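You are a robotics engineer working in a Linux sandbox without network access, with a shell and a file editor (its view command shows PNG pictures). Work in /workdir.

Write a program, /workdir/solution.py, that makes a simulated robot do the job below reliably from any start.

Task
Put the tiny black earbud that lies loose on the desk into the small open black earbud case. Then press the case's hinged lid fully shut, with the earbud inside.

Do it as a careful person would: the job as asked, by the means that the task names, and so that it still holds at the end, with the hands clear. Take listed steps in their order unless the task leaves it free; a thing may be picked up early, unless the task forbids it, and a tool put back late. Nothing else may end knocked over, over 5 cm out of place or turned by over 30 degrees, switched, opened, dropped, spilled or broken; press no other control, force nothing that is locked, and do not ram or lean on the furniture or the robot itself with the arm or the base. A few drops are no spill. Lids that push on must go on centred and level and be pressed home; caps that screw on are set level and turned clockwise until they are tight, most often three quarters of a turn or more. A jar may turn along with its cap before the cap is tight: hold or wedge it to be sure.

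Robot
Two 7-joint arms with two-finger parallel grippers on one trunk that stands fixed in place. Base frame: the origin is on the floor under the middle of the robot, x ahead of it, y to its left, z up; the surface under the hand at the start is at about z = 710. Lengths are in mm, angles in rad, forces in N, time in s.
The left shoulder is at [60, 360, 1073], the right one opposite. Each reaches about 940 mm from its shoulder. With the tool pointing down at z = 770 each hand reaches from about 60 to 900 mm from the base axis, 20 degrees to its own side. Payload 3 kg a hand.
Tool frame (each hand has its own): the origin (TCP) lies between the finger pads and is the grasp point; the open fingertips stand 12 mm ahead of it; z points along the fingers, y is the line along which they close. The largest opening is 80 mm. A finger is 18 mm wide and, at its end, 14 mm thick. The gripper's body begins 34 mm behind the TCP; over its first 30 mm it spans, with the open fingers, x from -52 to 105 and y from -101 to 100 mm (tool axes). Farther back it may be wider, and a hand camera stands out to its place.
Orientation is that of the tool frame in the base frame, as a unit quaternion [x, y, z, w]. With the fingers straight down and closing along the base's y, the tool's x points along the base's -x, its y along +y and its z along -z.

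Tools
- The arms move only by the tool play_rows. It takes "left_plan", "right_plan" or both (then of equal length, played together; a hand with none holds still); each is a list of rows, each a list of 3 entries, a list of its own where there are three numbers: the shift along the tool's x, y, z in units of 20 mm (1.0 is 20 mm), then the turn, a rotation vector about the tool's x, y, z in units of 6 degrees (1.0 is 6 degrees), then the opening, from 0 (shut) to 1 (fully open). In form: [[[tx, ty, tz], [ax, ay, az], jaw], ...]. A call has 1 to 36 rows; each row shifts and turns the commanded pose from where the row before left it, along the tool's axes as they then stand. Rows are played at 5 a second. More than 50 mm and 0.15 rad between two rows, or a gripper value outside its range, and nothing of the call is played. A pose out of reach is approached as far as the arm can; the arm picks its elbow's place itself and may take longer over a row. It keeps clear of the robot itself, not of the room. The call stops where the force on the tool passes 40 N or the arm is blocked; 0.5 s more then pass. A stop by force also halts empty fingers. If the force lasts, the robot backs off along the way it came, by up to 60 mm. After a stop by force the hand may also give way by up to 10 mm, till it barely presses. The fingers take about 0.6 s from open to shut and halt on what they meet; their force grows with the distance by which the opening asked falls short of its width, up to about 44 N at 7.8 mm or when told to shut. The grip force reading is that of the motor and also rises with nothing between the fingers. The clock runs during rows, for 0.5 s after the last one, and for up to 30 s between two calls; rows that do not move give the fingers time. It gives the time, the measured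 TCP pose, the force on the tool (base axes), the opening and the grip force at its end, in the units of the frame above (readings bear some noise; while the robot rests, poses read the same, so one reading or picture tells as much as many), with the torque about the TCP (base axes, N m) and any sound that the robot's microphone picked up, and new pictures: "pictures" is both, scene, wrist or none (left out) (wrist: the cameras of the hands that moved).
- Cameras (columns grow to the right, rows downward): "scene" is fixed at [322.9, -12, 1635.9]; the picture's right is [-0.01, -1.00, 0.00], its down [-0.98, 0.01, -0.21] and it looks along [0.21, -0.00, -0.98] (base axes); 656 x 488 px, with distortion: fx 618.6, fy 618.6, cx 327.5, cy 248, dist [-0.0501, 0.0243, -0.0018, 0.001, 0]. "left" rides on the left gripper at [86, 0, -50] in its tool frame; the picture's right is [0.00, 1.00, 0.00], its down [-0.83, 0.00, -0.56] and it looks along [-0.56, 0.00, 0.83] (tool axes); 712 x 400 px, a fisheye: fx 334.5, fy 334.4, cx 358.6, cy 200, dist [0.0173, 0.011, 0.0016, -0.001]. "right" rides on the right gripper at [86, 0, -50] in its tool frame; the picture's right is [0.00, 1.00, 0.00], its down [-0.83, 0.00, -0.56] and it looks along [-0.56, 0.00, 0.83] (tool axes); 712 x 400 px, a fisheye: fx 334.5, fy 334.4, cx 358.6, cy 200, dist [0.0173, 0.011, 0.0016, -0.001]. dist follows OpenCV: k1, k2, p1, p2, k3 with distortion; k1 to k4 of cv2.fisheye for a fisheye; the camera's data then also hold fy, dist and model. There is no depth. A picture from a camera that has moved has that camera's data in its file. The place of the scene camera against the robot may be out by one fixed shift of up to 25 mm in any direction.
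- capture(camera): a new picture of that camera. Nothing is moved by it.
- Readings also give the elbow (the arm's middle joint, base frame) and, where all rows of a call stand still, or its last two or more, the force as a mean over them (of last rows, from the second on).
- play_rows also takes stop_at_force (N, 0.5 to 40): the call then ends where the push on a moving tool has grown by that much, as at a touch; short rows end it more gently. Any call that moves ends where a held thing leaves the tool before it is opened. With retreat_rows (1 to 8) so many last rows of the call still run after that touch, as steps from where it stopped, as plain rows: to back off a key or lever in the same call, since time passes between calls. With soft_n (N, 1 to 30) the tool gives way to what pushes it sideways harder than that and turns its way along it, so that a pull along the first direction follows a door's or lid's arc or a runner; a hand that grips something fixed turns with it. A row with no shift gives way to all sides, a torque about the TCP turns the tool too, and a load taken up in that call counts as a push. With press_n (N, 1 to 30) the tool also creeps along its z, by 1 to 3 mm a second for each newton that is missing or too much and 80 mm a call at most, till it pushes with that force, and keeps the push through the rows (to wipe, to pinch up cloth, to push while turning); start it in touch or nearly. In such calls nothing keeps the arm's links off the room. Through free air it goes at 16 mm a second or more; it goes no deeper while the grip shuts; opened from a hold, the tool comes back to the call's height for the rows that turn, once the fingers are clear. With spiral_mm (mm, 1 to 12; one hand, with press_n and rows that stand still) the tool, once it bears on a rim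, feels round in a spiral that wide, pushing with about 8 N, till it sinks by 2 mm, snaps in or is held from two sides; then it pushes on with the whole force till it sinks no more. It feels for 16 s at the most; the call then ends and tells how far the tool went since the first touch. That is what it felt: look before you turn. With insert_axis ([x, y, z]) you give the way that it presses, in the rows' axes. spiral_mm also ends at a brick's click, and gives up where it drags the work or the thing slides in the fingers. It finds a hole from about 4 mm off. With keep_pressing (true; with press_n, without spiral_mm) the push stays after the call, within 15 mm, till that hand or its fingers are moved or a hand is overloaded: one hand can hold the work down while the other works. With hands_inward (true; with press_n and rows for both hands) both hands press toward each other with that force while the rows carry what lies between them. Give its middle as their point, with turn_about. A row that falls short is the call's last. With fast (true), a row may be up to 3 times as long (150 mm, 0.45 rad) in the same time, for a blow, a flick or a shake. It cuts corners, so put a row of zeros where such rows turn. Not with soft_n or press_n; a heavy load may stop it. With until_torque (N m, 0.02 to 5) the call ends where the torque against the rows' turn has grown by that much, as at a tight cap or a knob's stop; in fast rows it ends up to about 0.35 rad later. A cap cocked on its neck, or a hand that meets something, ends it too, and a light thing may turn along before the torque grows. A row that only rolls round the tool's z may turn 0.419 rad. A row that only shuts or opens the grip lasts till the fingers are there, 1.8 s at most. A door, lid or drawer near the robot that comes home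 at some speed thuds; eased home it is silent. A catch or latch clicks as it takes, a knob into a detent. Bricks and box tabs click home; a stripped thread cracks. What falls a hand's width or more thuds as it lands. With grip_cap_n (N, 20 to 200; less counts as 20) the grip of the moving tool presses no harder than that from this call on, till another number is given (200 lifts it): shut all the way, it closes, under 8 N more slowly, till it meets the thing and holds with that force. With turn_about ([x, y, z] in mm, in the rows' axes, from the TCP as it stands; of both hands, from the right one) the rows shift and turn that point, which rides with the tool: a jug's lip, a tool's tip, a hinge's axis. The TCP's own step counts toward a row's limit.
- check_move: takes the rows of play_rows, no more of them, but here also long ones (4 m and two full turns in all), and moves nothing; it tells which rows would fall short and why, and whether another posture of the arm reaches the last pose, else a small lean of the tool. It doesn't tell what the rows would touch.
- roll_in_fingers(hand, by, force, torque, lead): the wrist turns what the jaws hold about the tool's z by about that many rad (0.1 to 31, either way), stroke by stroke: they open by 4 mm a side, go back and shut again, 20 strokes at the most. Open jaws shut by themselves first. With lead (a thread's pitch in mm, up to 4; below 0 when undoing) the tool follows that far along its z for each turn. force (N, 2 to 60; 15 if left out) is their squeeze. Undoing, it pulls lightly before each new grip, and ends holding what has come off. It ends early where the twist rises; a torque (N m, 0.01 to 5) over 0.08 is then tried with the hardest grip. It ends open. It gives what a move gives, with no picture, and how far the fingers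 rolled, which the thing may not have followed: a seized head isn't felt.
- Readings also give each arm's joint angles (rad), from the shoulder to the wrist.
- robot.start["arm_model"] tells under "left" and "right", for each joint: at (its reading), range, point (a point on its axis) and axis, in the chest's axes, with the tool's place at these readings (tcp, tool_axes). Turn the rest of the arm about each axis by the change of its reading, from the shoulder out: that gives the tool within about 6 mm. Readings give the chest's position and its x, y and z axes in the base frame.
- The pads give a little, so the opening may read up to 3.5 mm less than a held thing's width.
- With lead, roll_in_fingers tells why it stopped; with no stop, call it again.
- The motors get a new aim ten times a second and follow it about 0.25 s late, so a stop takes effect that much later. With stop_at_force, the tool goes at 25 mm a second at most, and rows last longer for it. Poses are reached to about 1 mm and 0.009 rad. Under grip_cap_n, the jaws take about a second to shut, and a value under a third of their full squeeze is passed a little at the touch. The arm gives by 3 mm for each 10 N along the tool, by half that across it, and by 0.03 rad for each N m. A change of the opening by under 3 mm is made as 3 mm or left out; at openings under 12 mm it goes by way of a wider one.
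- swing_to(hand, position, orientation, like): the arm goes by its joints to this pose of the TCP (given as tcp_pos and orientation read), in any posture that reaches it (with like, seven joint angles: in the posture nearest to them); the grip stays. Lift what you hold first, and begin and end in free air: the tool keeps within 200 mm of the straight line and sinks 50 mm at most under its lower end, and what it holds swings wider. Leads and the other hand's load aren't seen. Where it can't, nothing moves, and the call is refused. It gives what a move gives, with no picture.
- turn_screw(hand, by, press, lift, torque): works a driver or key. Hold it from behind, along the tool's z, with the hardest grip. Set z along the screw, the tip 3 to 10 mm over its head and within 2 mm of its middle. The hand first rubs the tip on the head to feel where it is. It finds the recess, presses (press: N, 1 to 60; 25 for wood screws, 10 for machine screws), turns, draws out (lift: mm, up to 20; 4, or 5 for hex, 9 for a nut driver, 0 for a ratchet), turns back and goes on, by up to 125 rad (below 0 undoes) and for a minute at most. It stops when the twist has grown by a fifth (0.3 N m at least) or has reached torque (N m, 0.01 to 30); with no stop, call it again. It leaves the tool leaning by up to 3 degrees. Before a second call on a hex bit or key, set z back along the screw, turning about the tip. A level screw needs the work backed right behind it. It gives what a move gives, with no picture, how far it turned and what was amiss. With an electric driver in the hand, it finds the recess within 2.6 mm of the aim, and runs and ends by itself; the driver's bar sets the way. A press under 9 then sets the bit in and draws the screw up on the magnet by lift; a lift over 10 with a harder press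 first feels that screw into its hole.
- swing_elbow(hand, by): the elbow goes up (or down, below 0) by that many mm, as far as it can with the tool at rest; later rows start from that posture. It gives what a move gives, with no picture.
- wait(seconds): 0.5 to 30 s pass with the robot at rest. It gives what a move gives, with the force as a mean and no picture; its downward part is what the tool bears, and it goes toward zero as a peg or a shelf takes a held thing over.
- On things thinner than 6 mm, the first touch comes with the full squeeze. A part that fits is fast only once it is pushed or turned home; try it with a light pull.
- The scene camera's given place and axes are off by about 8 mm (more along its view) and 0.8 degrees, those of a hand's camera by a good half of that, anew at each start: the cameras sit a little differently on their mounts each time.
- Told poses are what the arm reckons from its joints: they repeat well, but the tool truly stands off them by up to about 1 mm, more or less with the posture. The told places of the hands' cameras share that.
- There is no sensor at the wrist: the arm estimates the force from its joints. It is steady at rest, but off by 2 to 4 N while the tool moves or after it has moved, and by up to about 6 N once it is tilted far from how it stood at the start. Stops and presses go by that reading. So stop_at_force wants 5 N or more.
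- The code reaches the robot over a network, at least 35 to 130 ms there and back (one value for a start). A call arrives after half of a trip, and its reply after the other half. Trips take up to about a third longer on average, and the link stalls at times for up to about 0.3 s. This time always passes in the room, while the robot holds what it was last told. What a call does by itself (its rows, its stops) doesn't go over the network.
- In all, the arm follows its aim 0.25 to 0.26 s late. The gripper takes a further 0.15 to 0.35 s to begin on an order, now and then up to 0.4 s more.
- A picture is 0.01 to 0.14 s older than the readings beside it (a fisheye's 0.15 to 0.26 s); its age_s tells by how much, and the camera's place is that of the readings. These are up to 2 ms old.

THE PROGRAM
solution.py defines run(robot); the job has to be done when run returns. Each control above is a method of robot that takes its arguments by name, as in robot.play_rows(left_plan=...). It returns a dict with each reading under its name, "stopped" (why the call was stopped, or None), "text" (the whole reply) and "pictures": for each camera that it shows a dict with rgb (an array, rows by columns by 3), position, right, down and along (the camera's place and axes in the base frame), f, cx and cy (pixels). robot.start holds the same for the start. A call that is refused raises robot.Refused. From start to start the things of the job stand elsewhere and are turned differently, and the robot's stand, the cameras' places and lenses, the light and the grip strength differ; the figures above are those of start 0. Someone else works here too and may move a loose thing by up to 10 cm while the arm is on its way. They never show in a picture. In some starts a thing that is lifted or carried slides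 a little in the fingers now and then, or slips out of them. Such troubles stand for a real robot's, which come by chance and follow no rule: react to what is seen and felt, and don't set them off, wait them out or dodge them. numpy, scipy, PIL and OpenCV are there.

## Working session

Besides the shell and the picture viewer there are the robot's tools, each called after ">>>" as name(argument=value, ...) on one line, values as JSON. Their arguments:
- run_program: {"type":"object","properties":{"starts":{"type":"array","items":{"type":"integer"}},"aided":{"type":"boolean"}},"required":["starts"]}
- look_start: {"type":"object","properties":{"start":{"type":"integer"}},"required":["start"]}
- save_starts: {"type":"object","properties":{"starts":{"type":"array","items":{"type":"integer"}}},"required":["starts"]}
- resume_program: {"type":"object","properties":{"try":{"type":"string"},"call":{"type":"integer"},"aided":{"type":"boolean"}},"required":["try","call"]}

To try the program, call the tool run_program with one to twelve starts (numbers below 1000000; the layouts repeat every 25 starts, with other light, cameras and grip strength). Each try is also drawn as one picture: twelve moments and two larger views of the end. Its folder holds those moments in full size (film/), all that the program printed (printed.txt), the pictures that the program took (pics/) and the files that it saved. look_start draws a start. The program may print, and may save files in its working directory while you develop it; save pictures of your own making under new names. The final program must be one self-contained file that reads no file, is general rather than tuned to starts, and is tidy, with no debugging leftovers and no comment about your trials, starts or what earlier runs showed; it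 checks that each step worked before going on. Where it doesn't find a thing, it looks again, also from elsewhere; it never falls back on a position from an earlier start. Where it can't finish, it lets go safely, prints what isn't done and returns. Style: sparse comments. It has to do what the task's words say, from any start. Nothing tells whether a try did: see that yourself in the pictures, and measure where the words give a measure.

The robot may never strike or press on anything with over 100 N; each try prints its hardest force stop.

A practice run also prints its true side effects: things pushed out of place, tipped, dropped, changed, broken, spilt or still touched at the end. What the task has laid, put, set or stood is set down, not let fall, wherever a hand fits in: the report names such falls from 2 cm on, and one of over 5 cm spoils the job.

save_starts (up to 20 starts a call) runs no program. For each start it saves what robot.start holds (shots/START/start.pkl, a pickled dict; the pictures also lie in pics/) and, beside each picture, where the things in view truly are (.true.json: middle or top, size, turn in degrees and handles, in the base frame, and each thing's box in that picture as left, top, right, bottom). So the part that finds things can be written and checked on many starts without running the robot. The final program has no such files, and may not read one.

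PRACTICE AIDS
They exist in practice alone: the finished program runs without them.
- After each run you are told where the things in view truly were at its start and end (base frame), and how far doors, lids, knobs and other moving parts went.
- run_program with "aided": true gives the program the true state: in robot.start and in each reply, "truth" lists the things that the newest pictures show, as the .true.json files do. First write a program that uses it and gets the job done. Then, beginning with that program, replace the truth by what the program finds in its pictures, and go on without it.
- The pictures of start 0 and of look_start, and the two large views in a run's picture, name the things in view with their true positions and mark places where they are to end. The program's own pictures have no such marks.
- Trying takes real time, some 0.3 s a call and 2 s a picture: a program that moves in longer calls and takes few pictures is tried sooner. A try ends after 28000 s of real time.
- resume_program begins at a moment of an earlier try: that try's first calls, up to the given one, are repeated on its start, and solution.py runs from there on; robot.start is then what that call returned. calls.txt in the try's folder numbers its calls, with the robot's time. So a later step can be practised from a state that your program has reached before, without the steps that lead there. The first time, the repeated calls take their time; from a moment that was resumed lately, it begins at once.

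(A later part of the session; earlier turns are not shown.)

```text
truly, at the start (base frame, mm): earbud middle [683.0, 115.0, 716.0], turned -28.0 degrees; earbud case middle [608.0, 5.0, 720.0], turned -132.0 degrees; earbud case lid middle [628.0, -14.0, 747.0], turned to 100.0 degrees (shut 0.0, open 100.0); microphone mute button middle [571.0, 191.0, 893.0], slid to -0.0 (shut 0.0, open 2.0); microphone forearm middle [656.0, 290.0, 884.0], turned to -0.0 degrees (shut -40.0, open 60.0); microphone middle [564.0, 174.0, 860.0], turned to -0.0 degrees (shut -10.0, open 45.0); microphone arm middle [585.0, 296.0, 813.0], turned to 0.0 degrees (shut -50.0, open 15.0); left ctrl key middle [556.0, -246.0, 729.0], slid to -0.0 (shut 0.0, open 3.0); left shift key middle [575.0, -255.0, 730.0], slid to -0.0 (shut 0.0, open 3.0); sys key middle [556.0, -270.0, 729.0], slid to -0.0 (shut 0.0, open 3.0); caps key middle [594.0, -251.0, 731.0], slid to -0.0 (shut 0.0, open 3.0); tab key middle [613.0, -248.0, 732.0], slid to -0.0 (shut 0.0, open 3.0); left alt key middle [556.0, -293.0, 729.0], slid to -0.0 (shut 0.0, open 3.0); z key middle [575.0, -286.0, 730.0], slid to -0.0 (shut 0.0, open 3.0); a key middle [594.0, -277.0, 731.0], slid to -0.0 (shut 0.0, open 3.0); tick key middle [632.0, -243.0, 733.0], slid to -0.0 (shut 0.0, open 3.0)
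truly, at the end (base frame, mm): earbud middle [620.0, -7.0, 720.0], turned 144.0 degrees; earbud case middle [616.0, -3.0, 720.0], turned -127.0 degrees; earbud case lid middle [616.0, -3.0, 736.0], turned to -0.0 degrees (shut 0.0, open 100.0); microphone arm middle [585.0, 296.0, 813.0], turned to 0.0 degrees (shut -50.0, open 15.0); microphone mute button middle [571.0, 191.0, 893.0], slid to -0.0 (shut 0.0, open 2.0); microphone forearm middle [656.0, 290.0, 884.0], turned to -0.0 degrees (shut -40.0, open 60.0); aluminium wrist rest middle [493.0, -390.0, 722.0], turned -90.0 degrees; microphone middle [564.0, 174.0, 860.0], turned to -0.0 degrees (shut -10.0, open 45.0); right alt key middle [556.0, -433.0, 729.0], slid to -0.0 (shut 0.0, open 3.0); fn key middle [556.0, -452.0, 729.0], slid to -0.0 (shut 0.0, open 3.0); right ctrl key middle [556.0, -471.0, 729.0], slid to -0.0 (shut 0.0, open 3.0); left key middle [556.0, -490.0, 729.0], slid to -0.0 (shut 0.0, open 3.0); down key middle [556.0, -509.0, 729.0], slid to -0.0 (shut 0.0, open 3.0); space key middle [556.0, -365.0, 729.0], slid to -0.0 (shut 0.0, open 3.0); dot key middle [575.0, -438.0, 730.0], slid to -0.0 (shut 0.0, open 3.0); slash key middle [575.0, -457.0, 730.0], slid to -0.0 (shut 0.0, open 3.0)
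truly, parts that move: earbud case lid turns from 0 (shut) to 100 (open) degrees: 100 at the start, -0 to 100 on the way, -0 at the end; microphone mute button slides from 0 (shut) to 2 (open) mm: -0 at the start, -0 to -0 on the way, -0 at the end; microphone forearm turns from -40 (shut) to 60 (open) degrees: -0 at the start, -0 to -0 on the way, -0 at the end; microphone turns from -10 (shut) to 45 (open) degrees: -0 at the start, -0 to -0 on the way, -0 at the end; microphone arm turns from -50 (shut) to 15 (open) degrees: 0 at the start, 0 to 0 on the way, 0 at the end; left ctrl key slides from 0 (shut) to 3 (open) mm: -0 at the start, -0 to -0 on the way, -0 at the end; left shift key slides from 0 (shut) to 3 (open) mm: -0 at the start, -0 to -0 on the way, -0 at the end; sys key slides from 0 (shut) to 3 (open) mm: -0 at the start, -0 to -0 on the way, -0 at the end
Done: the earbud is in the case and the lid is shut.

start 708: the program ran to its end; ended at 253 s after 84 calls; force stops 0; side effects: none; picture: runs/058_start708/film.png
truly, at the start (base frame, mm): earbud middle [696.0, -9.0, 716.0], turned -33.0 degrees; earbud case middle [595.0, 70.0, 720.0], turned 139.0 degrees; earbud case lid middle [577.0, 49.0, 747.0], turned to 100.0 degrees (shut 0.0, open 100.0); microphone mute button middle [621.0, 141.0, 893.0], slid to -0.0 (shut 0.0, open 2.0); microphone forearm middle [706.0, 240.0, 884.0], turned to -0.0 degrees (shut -40.0, open 60.0); microphone arm middle [635.0, 246.0, 813.0], turned to 0.0 degrees (shut -50.0, open 15.0); microphone middle [614.0, 124.0, 860.0], turned to -0.0 degrees (shut -10.0, open 45.0); headset middle [700.0, 385.0, 801.0], turned -90.0 degrees; left ctrl key middle [606.0, -296.0, 729.0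], slid to -0.0 (shut 0.0, open 3.0); left shift key middle [625.0, -305.0, 730.0], slid to -0.0 (shut 0.0, open 3.0); sys key middle [606.0, -320.0, 729.0], slid to -0.0 (shut 0.0, open 3.0); caps key middle [644.0, -301.0, 731.0], slid to -0.0 (shut 0.0, open 3.0); tab key middle [663.0, -298.0, 732.0], slid to -0.0 (shut 0.0, open 3.0); left alt key middle [606.0, -343.0, 729.0], slid to -0.0 (shut 0.0, open 3.0); z key middle [625.0, -336.0, 730.0], slid to -0.0 (shut 0.0, open 3.0); a key middle [644.0, -327.0, 731.0], slid to -0.0 (shut 0.0, open 3.0)
truly, at the end (base frame, mm): earbud case middle [627.0, 56.0, 720.0], turned 149.0 degrees; earbud case lid middle [627.0, 56.0, 736.0], turned to -0.0 degrees (shut 0.0, open 100.0); aluminium wrist rest middle [543.0, -440.0, 722.0], turned -90.0 degrees; microphone arm middle [635.0, 246.0, 813.0], turned to 0.0 degrees (shut -50.0, open 15.0); space key middle [606.0, -415.0, 729.0], slid to -0.0 (shut 0.0, open 3.0); right alt key middle [606.0, -483.0, 729.0], slid to -0.0 (shut 0.0, open 3.0); fn key middle [606.0, -502.0, 729.0], slid to -0.0 (shut 0.0, open 3.0); right ctrl key middle [606.0, -521.0, 729.0], slid to -0.0 (shut 0.0, open 3.0); microphone mute button middle [621.0, 141.0, 893.0], slid to -0.0 (shut 0.0, open 2.0); microphone forearm middle [706.0, 240.0, 884.0], turned to -0.0 degrees (shut -40.0, open 60.0); n key middle [625.0, -431.0, 730.0], slid to -0.0 (shut 0.0, open 3.0); m key middle [625.0, -450.0, 730.0], slid to -0.0 (shut 0.0, open 3.0); b key middle [625.0, -412.0, 730.0], slid to -0.0 (shut 0.0, open 3.0); comma key middle [625.0, -469.0, 730.0], slid to -0.0 (shut 0.0, open 3.0); left alt key middle [606.0, -343.0, 729.0], slid to -0.0 (shut 0.0, open 3.0); v key middle [625.0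, -393.0, 730.0], slid to -0.0 (shut 0.0, open 3.0)
truly, parts that move: earbud case lid turns from 0 (shut) to 100 (open) degrees: 100 at the start, -0 to 100 on the way, -0 at the end; microphone mute button slides from 0 (shut) to 2 (open) mm: -0 at the start, -0 to -0 on the way, -0 at the end; microphone forearm turns from -40 (shut) to 60 (open) degrees: -0 at the start, -0 to -0 on the way, -0 at the end; microphone arm turns from -50 (shut) to 15 (open) degrees: 0 at the start, 0 to 0 on the way, 0 at the end; microphone turns from -10 (shut) to 45 (open) degrees: -0 at the start, -0 to -0 on the way, -0 at the end; left ctrl key slides from 0 (shut) to 3 (open) mm: -0 at the start, -0 to -0 on the way, -0 at the end; left shift key slides from 0 (shut) to 3 (open) mm: -0 at the start, -0 to -0 on the way, -0 at the end; sys key slides from 0 (shut) to 3 (open) mm: -0 at the start, -0 to -0 on the way, -0 at the end
Trying again: the case is not seen where it was.
Done: the earbud is in the case and the lid is shut.

start 711: the program ran to its end; ended at 246 s after 80 calls; force stops 0; side effects: none; picture: runs/058_start711/film.png
truly, at the start (base frame, mm): earbud middle [605.0, -28.0, 716.0], turned -177.0 degrees; earbud case middle [525.0, 127.0, 720.0], turned -171.0 degrees; earbud case lid middle [529.0, 100.0, 747.0], turned to 100.0 degrees (shut 0.0, open 100.0); microphone forearm middle [656.0, 240.0, 884.0], turned to -0.0 degrees (shut -40.0, open 60.0); microphone arm middle [585.0, 246.0, 813.0], turned to 0.0 degrees (shut -50.0, open 15.0); microphone mute button middle [571.0, 140.0, 893.0], slid to -0.0 (shut 0.0, open 2.0); microphone middle [564.0, 124.0, 860.0], turned to -0.0 degrees (shut -10.0, open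 45.0); headset middle [650.0, 385.0, 801.0], turned -90.0 degrees; left ctrl key middle [556.0, -296.0, 729.0], slid to -0.0 (shut 0.0, open 3.0); caps key middle [594.0, -301.0, 731.0], slid to -0.0 (shut 0.0, open 3.0); left shift key middle [575.0, -305.0, 730.0], slid to -0.0 (shut 0.0, open 3.0); tab key middle [613.0, -298.0, 732.0], slid to -0.0 (shut 0.0, open 3.0); brown phone middle [807.0, -159.0, 828.0], turned 1.0 degrees; tick key middle [632.0, -294.0, 733.0], slid to -0.0 (shut 0.0, open 3.0); sys key middle [556.0, -320.0, 729.0], slid to -0.0 (shut 0.0, open 3.0); esc key middle [651.0, -294.0, 734.0], slid to -0.0 (shut 0.0, open 3.0)
truly, at the end (base frame, mm): earbud case middle [491.0, 133.0, 720.0], turned -152.0 degrees; earbud case lid middle [491.0, 133.0, 736.0], turned to 0.1 degrees (shut 0.0, open 100.0); aluminium wrist rest middle [493.0, -440.0, 722.0], turned -90.0 degrees; microphone arm middle [585.0, 246.0, 813.0], turned to 0.0 degrees (shut -50.0, open 15.0); microphone forearm middle [656.0, 240.0, 884.0], turned to -0.0 degrees (shut -40.0, open 60.0); space key middle [556.0, -415.0, 729.0], slid to -0.0 (shut 0.0, open 3.0); right alt key middle [556.0, -484.0, 729.0], slid to -0.0 (shut 0.0, open 3.0); fn key middle [556.0, -503.0, 729.0], slid to -0.0 (shut 0.0, open 3.0); n key middle [575.0, -431.0, 730.0], slid to -0.0 (shut 0.0, open 3.0); m key middle [575.0, -450.0, 730.0], slid to -0.0 (shut 0.0, open 3.0); b key middle [575.0, -412.0, 730.0], slid to -0.0 (shut 0.0, open 3.0); microphone mute button middle [571.0, 140.0, 893.0], slid to -0.0 (shut 0.0, open 2.0); right ctrl key middle [556.0, -522.0, 729.0], slid to -0.0 (shut 0.0, open 3.0); comma key middle [575.0, -469.0, 730.0], slid to -0.0 (shut 0.0, open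 3.0); v key middle [575.0, -393.0, 730.0], slid to -0.0 (shut 0.0, open 3.0); dot key middle [575.0, -488.0, 730.0], slid to -0.0 (shut 0.0, open 3.0)
truly, parts that move: earbud case lid turns from 0 (shut) to 100 (open) degrees: 100 at the start, -0 to 100 on the way, 0.1 at the end; microphone forearm turns from -40 (shut) to 60 (open) degrees: -0 at the start, -0 to -0 on the way, -0 at the end; microphone arm turns from -50 (shut) to 15 (open) degrees: 0 at the start, 0 to 0 on the way, 0 at the end; microphone mute button slides from 0 (shut) to 2 (open) mm: -0 at the start, -0 to -0 on the way, -0 at the end; microphone turns from -10 (shut) to 45 (open) degrees: -0 at the start, -0 to -0 on the way, -0 at the end; left ctrl key slides from 0 (shut) to 3 (open) mm: -0 at the start, -0 to -0 on the way, -0 at the end; caps key slides from 0 (shut) to 3 (open) mm: -0 at the start, -0 to -0 on the way, -0 at the end; left shift key slides from 0 (shut) to 3 (open) mm: -0 at the start, -0 to -0 on the way, -0 at the end
Done: the earbud is in the case and the lid is shut.

start 720: the program ran to its end; ended at 271 s after 90 calls; force stops 0; side effects: none; picture: runs/058_start720/film.png
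truly, at the start (base frame, mm): earbud middle [456.0, 52.0, 716.0], turned 159.0 degrees; earbud case middle [498.0, 127.0, 720.0], turned 175.0 degrees; earbud case lid middle [496.0, 100.0, 747.0], turned to 100.0 degrees (shut 0.0, open 100.0); brown phone middle [807.0, -109.0, 828.0], turned 1.0 degrees; esc key middle [651.0, -244.0, 734.0], slid to -0.0 (shut 0.0, open 3.0); tick key middle [632.0, -244.0, 733.0], slid to -0.0 (shut 0.0, open 3.0); function one key middle [651.0, -263.0, 734.0], slid to -0.0 (shut 0.0, open 3.0); tab key middle [613.0, -248.0, 732.0], slid to -0.0 (shut 0.0, open 3.0); one key middle [632.0, -263.0, 733.0], slid to -0.0 (shut 0.0, open 3.0); microphone mute button middle [571.0, 190.0, 893.0], slid to -0.0 (shut 0.0, open 2.0); function two key middle [651.0, -282.0, 734.0], slid to -0.0 (shut 0.0, open 3.0); caps key middle [594.0, -251.0, 731.0], slid to -0.0 (shut 0.0, open 3.0); two key middle [632.0, -282.0, 733.0], slid to -0.0 (shut 0.0, open 3.0); q key middle [613.0, -272.0, 732.0], slid to -0.0 (shut 0.0, open 3.0); function three key middle [651.0, -301.0, 734.0], slid to -0.0 (shut 0.0, open 3.0); left shift key middle [575.0, -255.0, 730.0], slid to -0.0 (shut 0.0, open 3.0)
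truly, at the end (base frame, mm): earbud middle [478.0, 92.0, 720.0], turned 156.0 degrees; earbud case middle [490.0, 94.0, 720.0], turned 156.0 degrees; earbud case lid middle [490.0, 94.0, 736.0], turned to -0.0 degrees (shut 0.0, open 100.0); microphone arm middle [585.0, 296.0, 813.0], turned to 0.0 degrees (shut -50.0, open 15.0); microphone mute button middle [571.0, 190.0, 893.0], slid to -0.0 (shut 0.0, open 2.0); microphone forearm middle [656.0, 290.0, 884.0], turned to -0.0 degrees (shut -40.0, open 60.0); aluminium wrist rest middle [493.0, -390.0, 722.0], turned -90.0 degrees; microphone middle [564.0, 174.0, 860.0], turned to -0.0 degrees (shut -10.0, open 45.0); right alt key middle [556.0, -434.0, 729.0], slid to -0.0 (shut 0.0, open 3.0); fn key middle [556.0, -453.0, 729.0], slid to -0.0 (shut 0.0, open 3.0); right ctrl key middle [556.0, -472.0, 729.0], slid to -0.0 (shut 0.0, open 3.0); left key middle [556.0, -491.0, 729.0], slid to -0.0 (shut 0.0, open 3.0); down key middle [556.0, -510.0, 729.0], slid to -0.0 (shut 0.0, open 3.0); space key middle [556.0, -365.0, 729.0], slid to -0.0 (shut 0.0, open 3.0); dot key middle [575.0, -438.0, 730.0], slid to -0.0 (shut 0.0, open 3.0); slash key middle [575.0, -457.0, 730.0], slid to -0.0 (shut 0.0, open 3.0)
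truly, parts that move: earbud case lid turns from 0 (shut) to 100 (open) degrees: 100 at the start, -0 to 100 on the way, -0 at the end; esc key slides from 0 (shut) to 3 (open) mm: -0 at the start, -0 to -0 on the way, -0 at the end; tick key slides from 0 (shut) to 3 (open) mm: -0 at the start, -0 to -0 on the way, -0 at the end; function one key slides from 0 (shut) to 3 (open) mm: -0 at the start, -0 to -0 on the way, -0 at the end; tab key slides from 0 (shut) to 3 (open) mm: -0 at the start, -0 to -0 on the way, -0 at the end; one key slides from 0 (shut) to 3 (open) mm: -0 at the start, -0 to -0 on the way, -0 at the end; microphone mute button slides from 0 (shut) to 2 (open) mm: -0 at the start, -0 to -0 on the way, -0 at the end; function two key slides from 0 (shut) to 3 (open) mm: -0 at the start, -0 to -0 on the way, -0 at the end
Done: the earbud is in the case and the lid is shut.

start 726: the program ran to its end; ended at 295 s after 99 calls; force stops 0; side effects: none; picture: runs/058_start726/film.png
truly, at the start (base frame, mm): earbud middle [608.0, -72.0, 716.0], turned 69.0 degrees; earbud case middle [518.0, 112.0, 720.0], turned 79.0 degrees; earbud case lid middle [491.0, 117.0, 747.0], turned to 100.0 degrees (shut 0.0, open 100.0); microphone forearm middle [656.0, 240.0, 884.0], turned to -0.0 degrees (shut -40.0, open 60.0); microphone arm middle [585.0, 246.0, 813.0], turned to 0.0 degrees (shut -50.0, open 15.0); headset middle [650.0, 385.0, 801.0], turned -90.0 degrees; microphone mute button middle [571.0, 140.0, 893.0], slid to -0.0 (shut 0.0, open 2.0); microphone middle [564.0, 124.0, 860.0], turned to -0.0 degrees (shut -10.0, open 45.0); brown phone middle [807.0, -159.0, 828.0], turned 1.0 degrees; steel tumbler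 middle [761.0, 6.0, 796.0], turned -90.0 degrees; left ctrl key middle [556.0, -296.0, 729.0], slid to -0.0 (shut 0.0, open 3.0); tick key middle [632.0, -294.0, 733.0], slid to -0.0 (shut 0.0, open 3.0); tab key middle [613.0, -298.0, 732.0], slid to -0.0 (shut 0.0, open 3.0); caps key middle [594.0, -301.0, 731.0], slid to -0.0 (shut 0.0, open 3.0); left shift key middle [575.0, -305.0, 730.0], slid to -0.0 (shut 0.0, open 3.0); esc key middle [651.0, -294.0, 734.0], slid to -0.0 (shut 0.0, open 3.0)
truly, at the end (base frame, mm): earbud case middle [483.0, 114.0, 720.0], turned 89.0 degrees; earbud case lid middle [483.0, 114.0, 736.0], turned to -0.0 degrees (shut 0.0, open 100.0); aluminium wrist rest middle [493.0, -440.0, 722.0], turned -90.0 degrees; microphone arm middle [585.0, 246.0, 813.0], turned to 0.0 degrees (shut -50.0, open 15.0); microphone forearm middle [656.0, 240.0, 884.0], turned to -0.0 degrees (shut -40.0, open 60.0); space key middle [556.0, -415.0, 729.0], slid to -0.0 (shut 0.0, open 3.0); right alt key middle [556.0, -484.0, 729.0], slid to -0.0 (shut 0.0, open 3.0); fn key middle [556.0, -503.0, 729.0], slid to -0.0 (shut 0.0, open 3.0); n key middle [575.0, -431.0, 730.0], slid to -0.0 (shut 0.0, open 3.0); m key middle [575.0, -450.0, 730.0], slid to -0.0 (shut 0.0, open 3.0); b key middle [575.0, -412.0, 730.0], slid to -0.0 (shut 0.0, open 3.0); right ctrl key middle [556.0, -522.0, 729.0], slid to -0.0 (shut 0.0, open 3.0); comma key middle [575.0, -469.0, 730.0], slid to -0.0 (shut 0.0, open 3.0); microphone mute button middle [571.0, 140.0, 893.0], slid to -0.0 (shut 0.0, open 2.0); v key middle [575.0, -393.0, 730.0], slid to -0.0 (shut 0.0, open 3.0); dot key middle [575.0, -488.0, 730.0], slid to -0.0 (shut 0.0, open 3.0)
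truly, parts that move: earbud case lid turns from 0 (shut) to 100 (open) degrees: 100 at the start, -0 to 100 on the way, -0 at the end; microphone forearm turns from -40 (shut) to 60 (open) degrees: -0 at the start, -0 to -0 on the way, -0 at the end; microphone arm turns from -50 (shut) to 15 (open) degrees: 0 at the start, 0 to 0 on the way, 0 at the end; microphone mute button slides from 0 (shut) to 2 (open) mm: -0 at the start, -0 to -0 on the way, -0 at the end; microphone turns from -10 (shut) to 45 (open) degrees: -0 at the start, -0 to -0 on the way, -0 at the end; left ctrl key slides from 0 (shut) to 3 (open) mm: -0 at the start, -0 to -0 on the way, -0 at the end; tick key slides from 0 (shut) to 3 (open) mm: -0 at the start, -0 to -0 on the way, -0 at the end; tab key slides from 0 (shut) to 3 (open) mm: -0 at the start, -0 to -0 on the way, -0 at the end
Trying again: the case is not seen where it was.
Done: the earbud is in the case and the lid is shut.

start 730: the program ran to its end; ended at 309 s after 110 calls; force stops 0; side effects: none; picture: runs/058_start730/film.png
truly, at the start (base frame, mm): earbud middle [822.0, 67.0, 716.0], turned -27.0 degrees; earbud case middle [846.0, -5.0, 720.0], turned 106.0 degrees; earbud case lid middle [820.0, -13.0, 747.0], turned to 100.0 degrees (shut 0.0, open 100.0); left ctrl key middle [856.0, -296.0, 729.0], slid to -0.0 (shut 0.0, open 3.0); sys key middle [856.0, -320.0, 729.0], slid to -0.0 (shut 0.0, open 3.0); microphone mute button middle [871.0, 140.0, 893.0], slid to -0.0 (shut 0.0, open 2.0); left alt key middle [856.0, -344.0, 729.0], slid to -0.0 (shut 0.0, open 3.0); left shift key middle [875.0, -306.0, 730.0], slid to -0.0 (shut 0.0, open 3.0); aluminium wrist rest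 middle [793.0, -440.0, 722.0], turned -90.0 degrees; z key middle [875.0, -336.0, 730.0], slid to -0.0 (shut 0.0, open 3.0); microphone middle [864.0, 124.0, 860.0], turned to -0.0 degrees (shut -10.0, open 45.0); x key middle [875.0, -355.0, 730.0], slid to -0.0 (shut 0.0, open 3.0); caps key middle [894.0, -301.0, 731.0], slid to -0.0 (shut 0.0, open 3.0); c key middle [875.0, -374.0, 730.0], slid to -0.0 (shut 0.0, open 3.0); a key middle [894.0, -327.0, 731.0], slid to -0.0 (shut 0.0, open 3.0); microphone arm middle [885.0, 246.0, 813.0], turned to 0.0 degrees (shut -50.0, open 15.0)
truly, at the end (base frame, mm): earbud case middle [822.0, -2.0, 720.0], turned 96.0 degrees; earbud case lid middle [822.0, -2.0, 738.0], turned to 5.8 degrees (shut 0.0, open 100.0)
truly, parts that move: earbud case lid turns from 0 (shut) to 100 (open) degrees: 100 at the start, 3 to 100 on the way, 5.8 at the end; left ctrl key slides from 0 (shut) to 3 (open) mm: -0 at the start, -0 to -0 on the way, -0 at the end; sys key slides from 0 (shut) to 3 (open) mm: -0 at the start, -0 to -0 on the way, -0 at the end; microphone mute button slides from 0 (shut) to 2 (open) mm: -0 at the start, -0 to -0 on the way, -0 at the end; left alt key slides from 0 (shut) to 3 (open) mm: -0 at the start, -0 to -0 on the way, -0 at the end; left shift key slides from 0 (shut) to 3 (open) mm: -0 at the start, -0 to -0 on the way, -0 at the end; z key slides from 0 (shut) to 3 (open) mm: -0 at the start, -0 to -0 on the way, -0 at the end; microphone turns from -10 (shut) to 45 (open) degrees: -0 at the start, -0 to -0 on the way, -0 at the end
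Done: the earbud is in the case and the lid is shut.
```

```bash
cd /workdir; cat runs/058_start730/calls.txt | cut -c1-260 | tail -45; ls runs/058_start730/pics | tail -20
```

```text
66 205.0 s play_rows
67 206.1 s wait
68 206.2 s capture
69 214.2 s play_rows
70 215.3 s wait
71 215.3 s capture
72 216.4 s play_rows
73 223.4 s play_rows
74 225.0 s play_rows
75 227.2 s play_rows
76 228.3 s wait
77 228.3 s capture
78 236.7 s play_rows
79 237.8 s wait
80 237.8 s capture
81 238.9 s play_rows
82 242.5 s play_rows
83 243.7 s play_rows
84 246.0 s play_rows
85 247.0 s wait
86 247.1 s capture
87 252.3 s play_rows
88 253.3 s wait
89 253.4 s capture
90 254.4 s play_rows
91 257.8 s play_rows
92 259.0 s play_rows
93 261.4 s play_rows
94 262.4 s wait
95 262.5 s capture
96 275.0 s play_rows
97 276.1 s wait
98 276.2 s capture
99 277.2 s play_rows
100 279.8 s play_rows
101 282.4 s play_rows
102 285.5 s play_rows
103 286.7 s play_rows
104 288.7 s play_rows
105 290.7 s play_rows
106 298.1 s play_rows
107 299.2 s wait
108 299.2 s capture
109 308.6 s play_rows
110 309.4 s play_rows
072_left.json
072_left.png
083_left.json
083_left.png
087_left.json
087_left.png
094_left.json
094_left.png
097_left.json
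097_left.png
104_left.json
104_left.png
107_left.json
107_left.png
114_left.json
114_left.png
118_left.json
118_left.png
129_left.json
129_left.png
```

View /workdir/runs/058_start730/film.png

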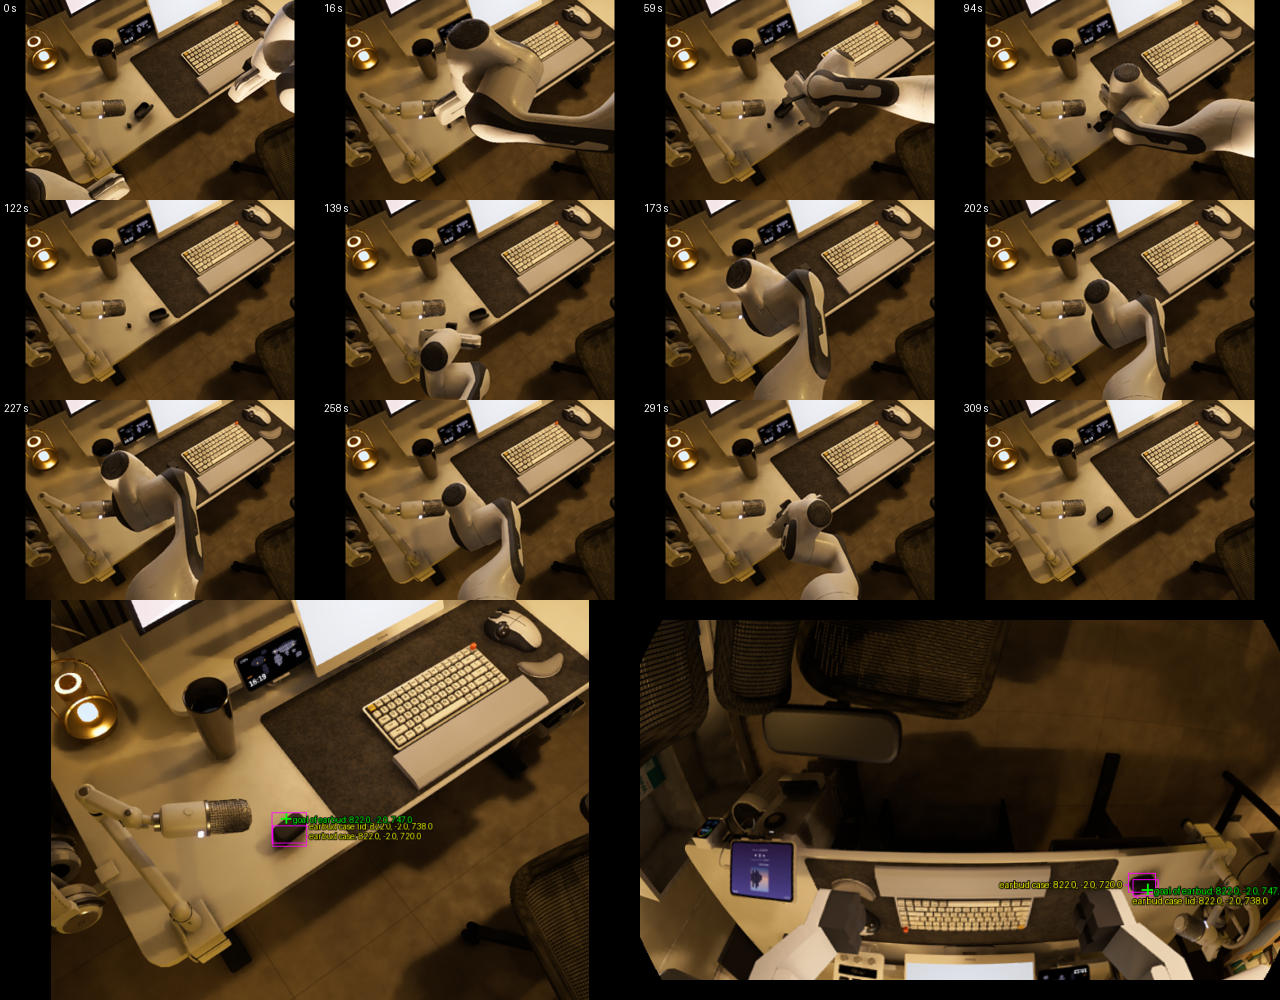

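```bash
cd /workdir; cat dev/rec.py; grep -n "AJAR\|UPRIGHT\|LEANING" src/*.py; ls runs/058_start730 runs/058_start730/pics | head -80; cat dev/inside.py
```

```text
# ---- dev: recording
import pickle, time
LOG = []
def dbg(*a):
    with open('dbg.txt', 'a') as f: print(*a, file=f)
np.set_printoptions(suppress=True, precision=2, linewidth=200)
def spy(name):
    f = globals()[name]
    def g(*a, **k):
        r = f(*a, **k); dbg('    ', name, len(LOG) - 1, r); return r
    globals()[name] = g
for n in ('find_case', 'find_bud', 'slip', 'filled', 'askew', 'calibrate'): spy(n)
class Tap:
    def __init__(s, robot): s.r, s.start, s.Refused, s.n, s.last = robot, robot.start, robot.Refused, 0, None
    def __getattr__(s, name):
        def call(**k):
            s.n += 1; r = s.last = getattr(s.r, name)(**k)
            if r.get('stopped'): dbg('    STOP', s.n, r['stopped'], '|', r['text'][:400].replace('\n', ' / '))
            for l in r['text'].splitlines():
                if l.startswith('heard'): dbg('    ', l)
            return r
        return call
_look, _next, _go, _feel = Job.look, Job.next_step, Job.go, Job.feel
def look(self):
    v = _look(self); r = self.robot.last; T = {t['name']: t for t in r.get('truth') or []}
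    LOG.append(dict(tag=self.step, cam=self.arm.side, pic=r['pictures'][self.arm.side], read={k: v for k, v in self.arm.reply.items() if k not in ('pictures', 'arm_model', 'truth')},
                    known={k: T.get(k) for k in ('earbud', 'earbud case', 'earbud case lid')}, corner=self.room and self.room.corner, laden=self.grip is not None, mount=self.arm.mount.copy(),
                    case=None if self.case is None else self.case.copy(), bud=None if self.bud is None else self.bud.copy()))
    if 'earbud case' in T and 'earbud case lid' in T: dbg('     truth', T['earbud case']['centre'], T['earbud case']['yaw'], T['earbud case lid']['now'], T.get('earbud', {}).get('centre'), T.get('earbud', {}).get('yaw'))
    return v
def next_step(self):
    s = _next(self); self.step = s and s.__name__; dbg(self.step, 'call', self.robot.n, 'cpu %.0f' % time.process_time(), self.room and self.room.corner if self.step == 'calibrate' else ''); return s
def go(self, ranked):
    e = _go(self, ranked); dbg('   go', self.arm.side, e and ('%.0f' % e[0], e[1][-1].round(0))); return e
def feel(self, pose):
    r = _feel(self, pose); dbg('     feel %.1f' % r); return r
Job.look, Job.next_step, Job.go, Job.feel = look, next_step, go, feel
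_play = Arm.play; MIC = {}; MOVES = []
def play(self, poses, hold=0, **o):
    p0 = self.pose.copy(); j0 = self.read('joint angles')
    try: return _play(self, poses, hold, **o)
    finally:
        MOVES.append(dict(n=self.robot.n, side=self.side, poses=np.array([p0, *poses]), j0=j0, j1=self.read('joint angles'), f=self.read('ft_force'), step=JOB[0].step, corner=JOB[0].room and JOB[0].room.corner))
        if WATCH and self.robot.start.get('truth') and JOB[0].room and least(JOB[0].room.gap, HAND, between(MOVES[-1]['poses'], 10)).min(initial=99) < 30:
            T = self.robot.r.capture(camera='scene').get('truth') or []
            now = {t['name']: t['now'] for t in T if t['name'].startswith('microphone') and 'now' in t}
            if any(abs(v - MIC.get(k, 0)) > 0.05 for k, v in now.items()): dbg('    MIC move', len(MOVES) - 1, now, MOVES[-1]['f'])
            MIC.update(now)
Arm.play = play; JOB = []; WATCH = True
_init = Job.__init__
def init(self, robot): JOB.append(self); self.step = None; _init(self, robot)
Job.__init__ = init
_run = run
def run(robot):
    try: _run(Tap(robot))
    finally: pickle.dump(LOG, open('log.pkl', 'wb')); pickle.dump(MOVES, open('moves.pkl', 'wb'))
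src/a_geometry.py:20:UPRIGHT, LEANING = 58, 48  # a lid that stands steeper than the first is drawn over to the second
src/a_geometry.py:21:AJAR = 20  # up to this angle, a picture doesn't tell the lid from a shut one
src/d_plan.py:95:    if angle > UPRIGHT:
src/d_plan.py:96:        spots = [lid_spot(LID_LENGTH, 6, stage) + [0, 0, 1] for stage in (angle, (angle + LEANING) / 2, LEANING)]
src/d_plan.py:196:        self.lid = 0 if case is None or case[4] <= AJAR else 10 * int(case[4] / 10 + 0.65)
src/e_job.py:278:        if self.case[4] > UPRIGHT:
src/e_job.py:279:            arc = riding(stroke[0], self.case, LEANING)
src/e_job.py:281:            arc[:, 2] -= np.interp(np.linspace(self.case[4], LEANING, len(arc)), [55, 68, 78], [0.8, 1.5, 2.6])
src/e_job.py:284:            self.case[4] = LEANING
src/e_job.py:333:                 (not self.latched or self.case[4] > AJAR, "the lid is not shut", self.close),
runs/058_start730:
calls.txt
film
film.png
pics
printed.txt
solution.py

runs/058_start730/pics:
000_left.json
000_left.png
000_right.json
000_right.png
000_scene.json
000_scene.png
006_right.json
006_right.png
010_right.json
010_right.png
014_right.json
014_right.png
018_right.json
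018_right.png
025_right.json
025_right.png
029_right.json
029_right.png
036_right.json
036_right.png
042_left.json
042_left.png
045_left.json
045_left.png
049_left.json
049_left.png
056_left.json
056_left.png
060_left.json
060_left.png
068_left.json
068_left.png
072_left.json
072_left.png
083_left.json
083_left.png
087_left.json
087_left.png
094_left.json
094_left.png
097_left.json
097_left.png
104_left.json
104_left.png
107_left.json
107_left.png
114_left.json
114_left.png
118_left.json
118_left.png
129_left.json
129_left.png
"""For each run: the two wrist pictures round the first lid stroke, and the last. python dev/inside.py 030"""
import sys,glob,cv2,numpy as np,os
ims=[]
for d in sorted(glob.glob(f'/workdir/runs/{sys.argv[1]}_*')):
    fs=[f for f in sorted(glob.glob(d+'/pics/*.png')) if 'scene' not in f and int(os.path.basename(f)[:3])]
    n=np.array([int(os.path.basename(f)[:3]) for f in fs]); k=int(np.argmax(np.diff(n)))
    for f in fs[k-1],fs[-1]:
        im=cv2.imread(f)[130:270,285:435].copy(); im=(255*(im/255)**.55).astype(np.uint8); im=cv2.resize(im,None,fx=1.4,fy=1.4,interpolation=cv2.INTER_CUBIC)
        cv2.putText(im,d.split('start')[-1]+' '+os.path.basename(f)[:3],(4,16),0,.5,(0,0,255),1); ims.append(im)
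c=8; ims+=[0*ims[0]]*(-len(ims)%c)
cv2.imwrite('/workdir/dev_a.png',np.vstack([np.hstack(ims[i:i+c]) for i in range(0,len(ims),c)]))
```

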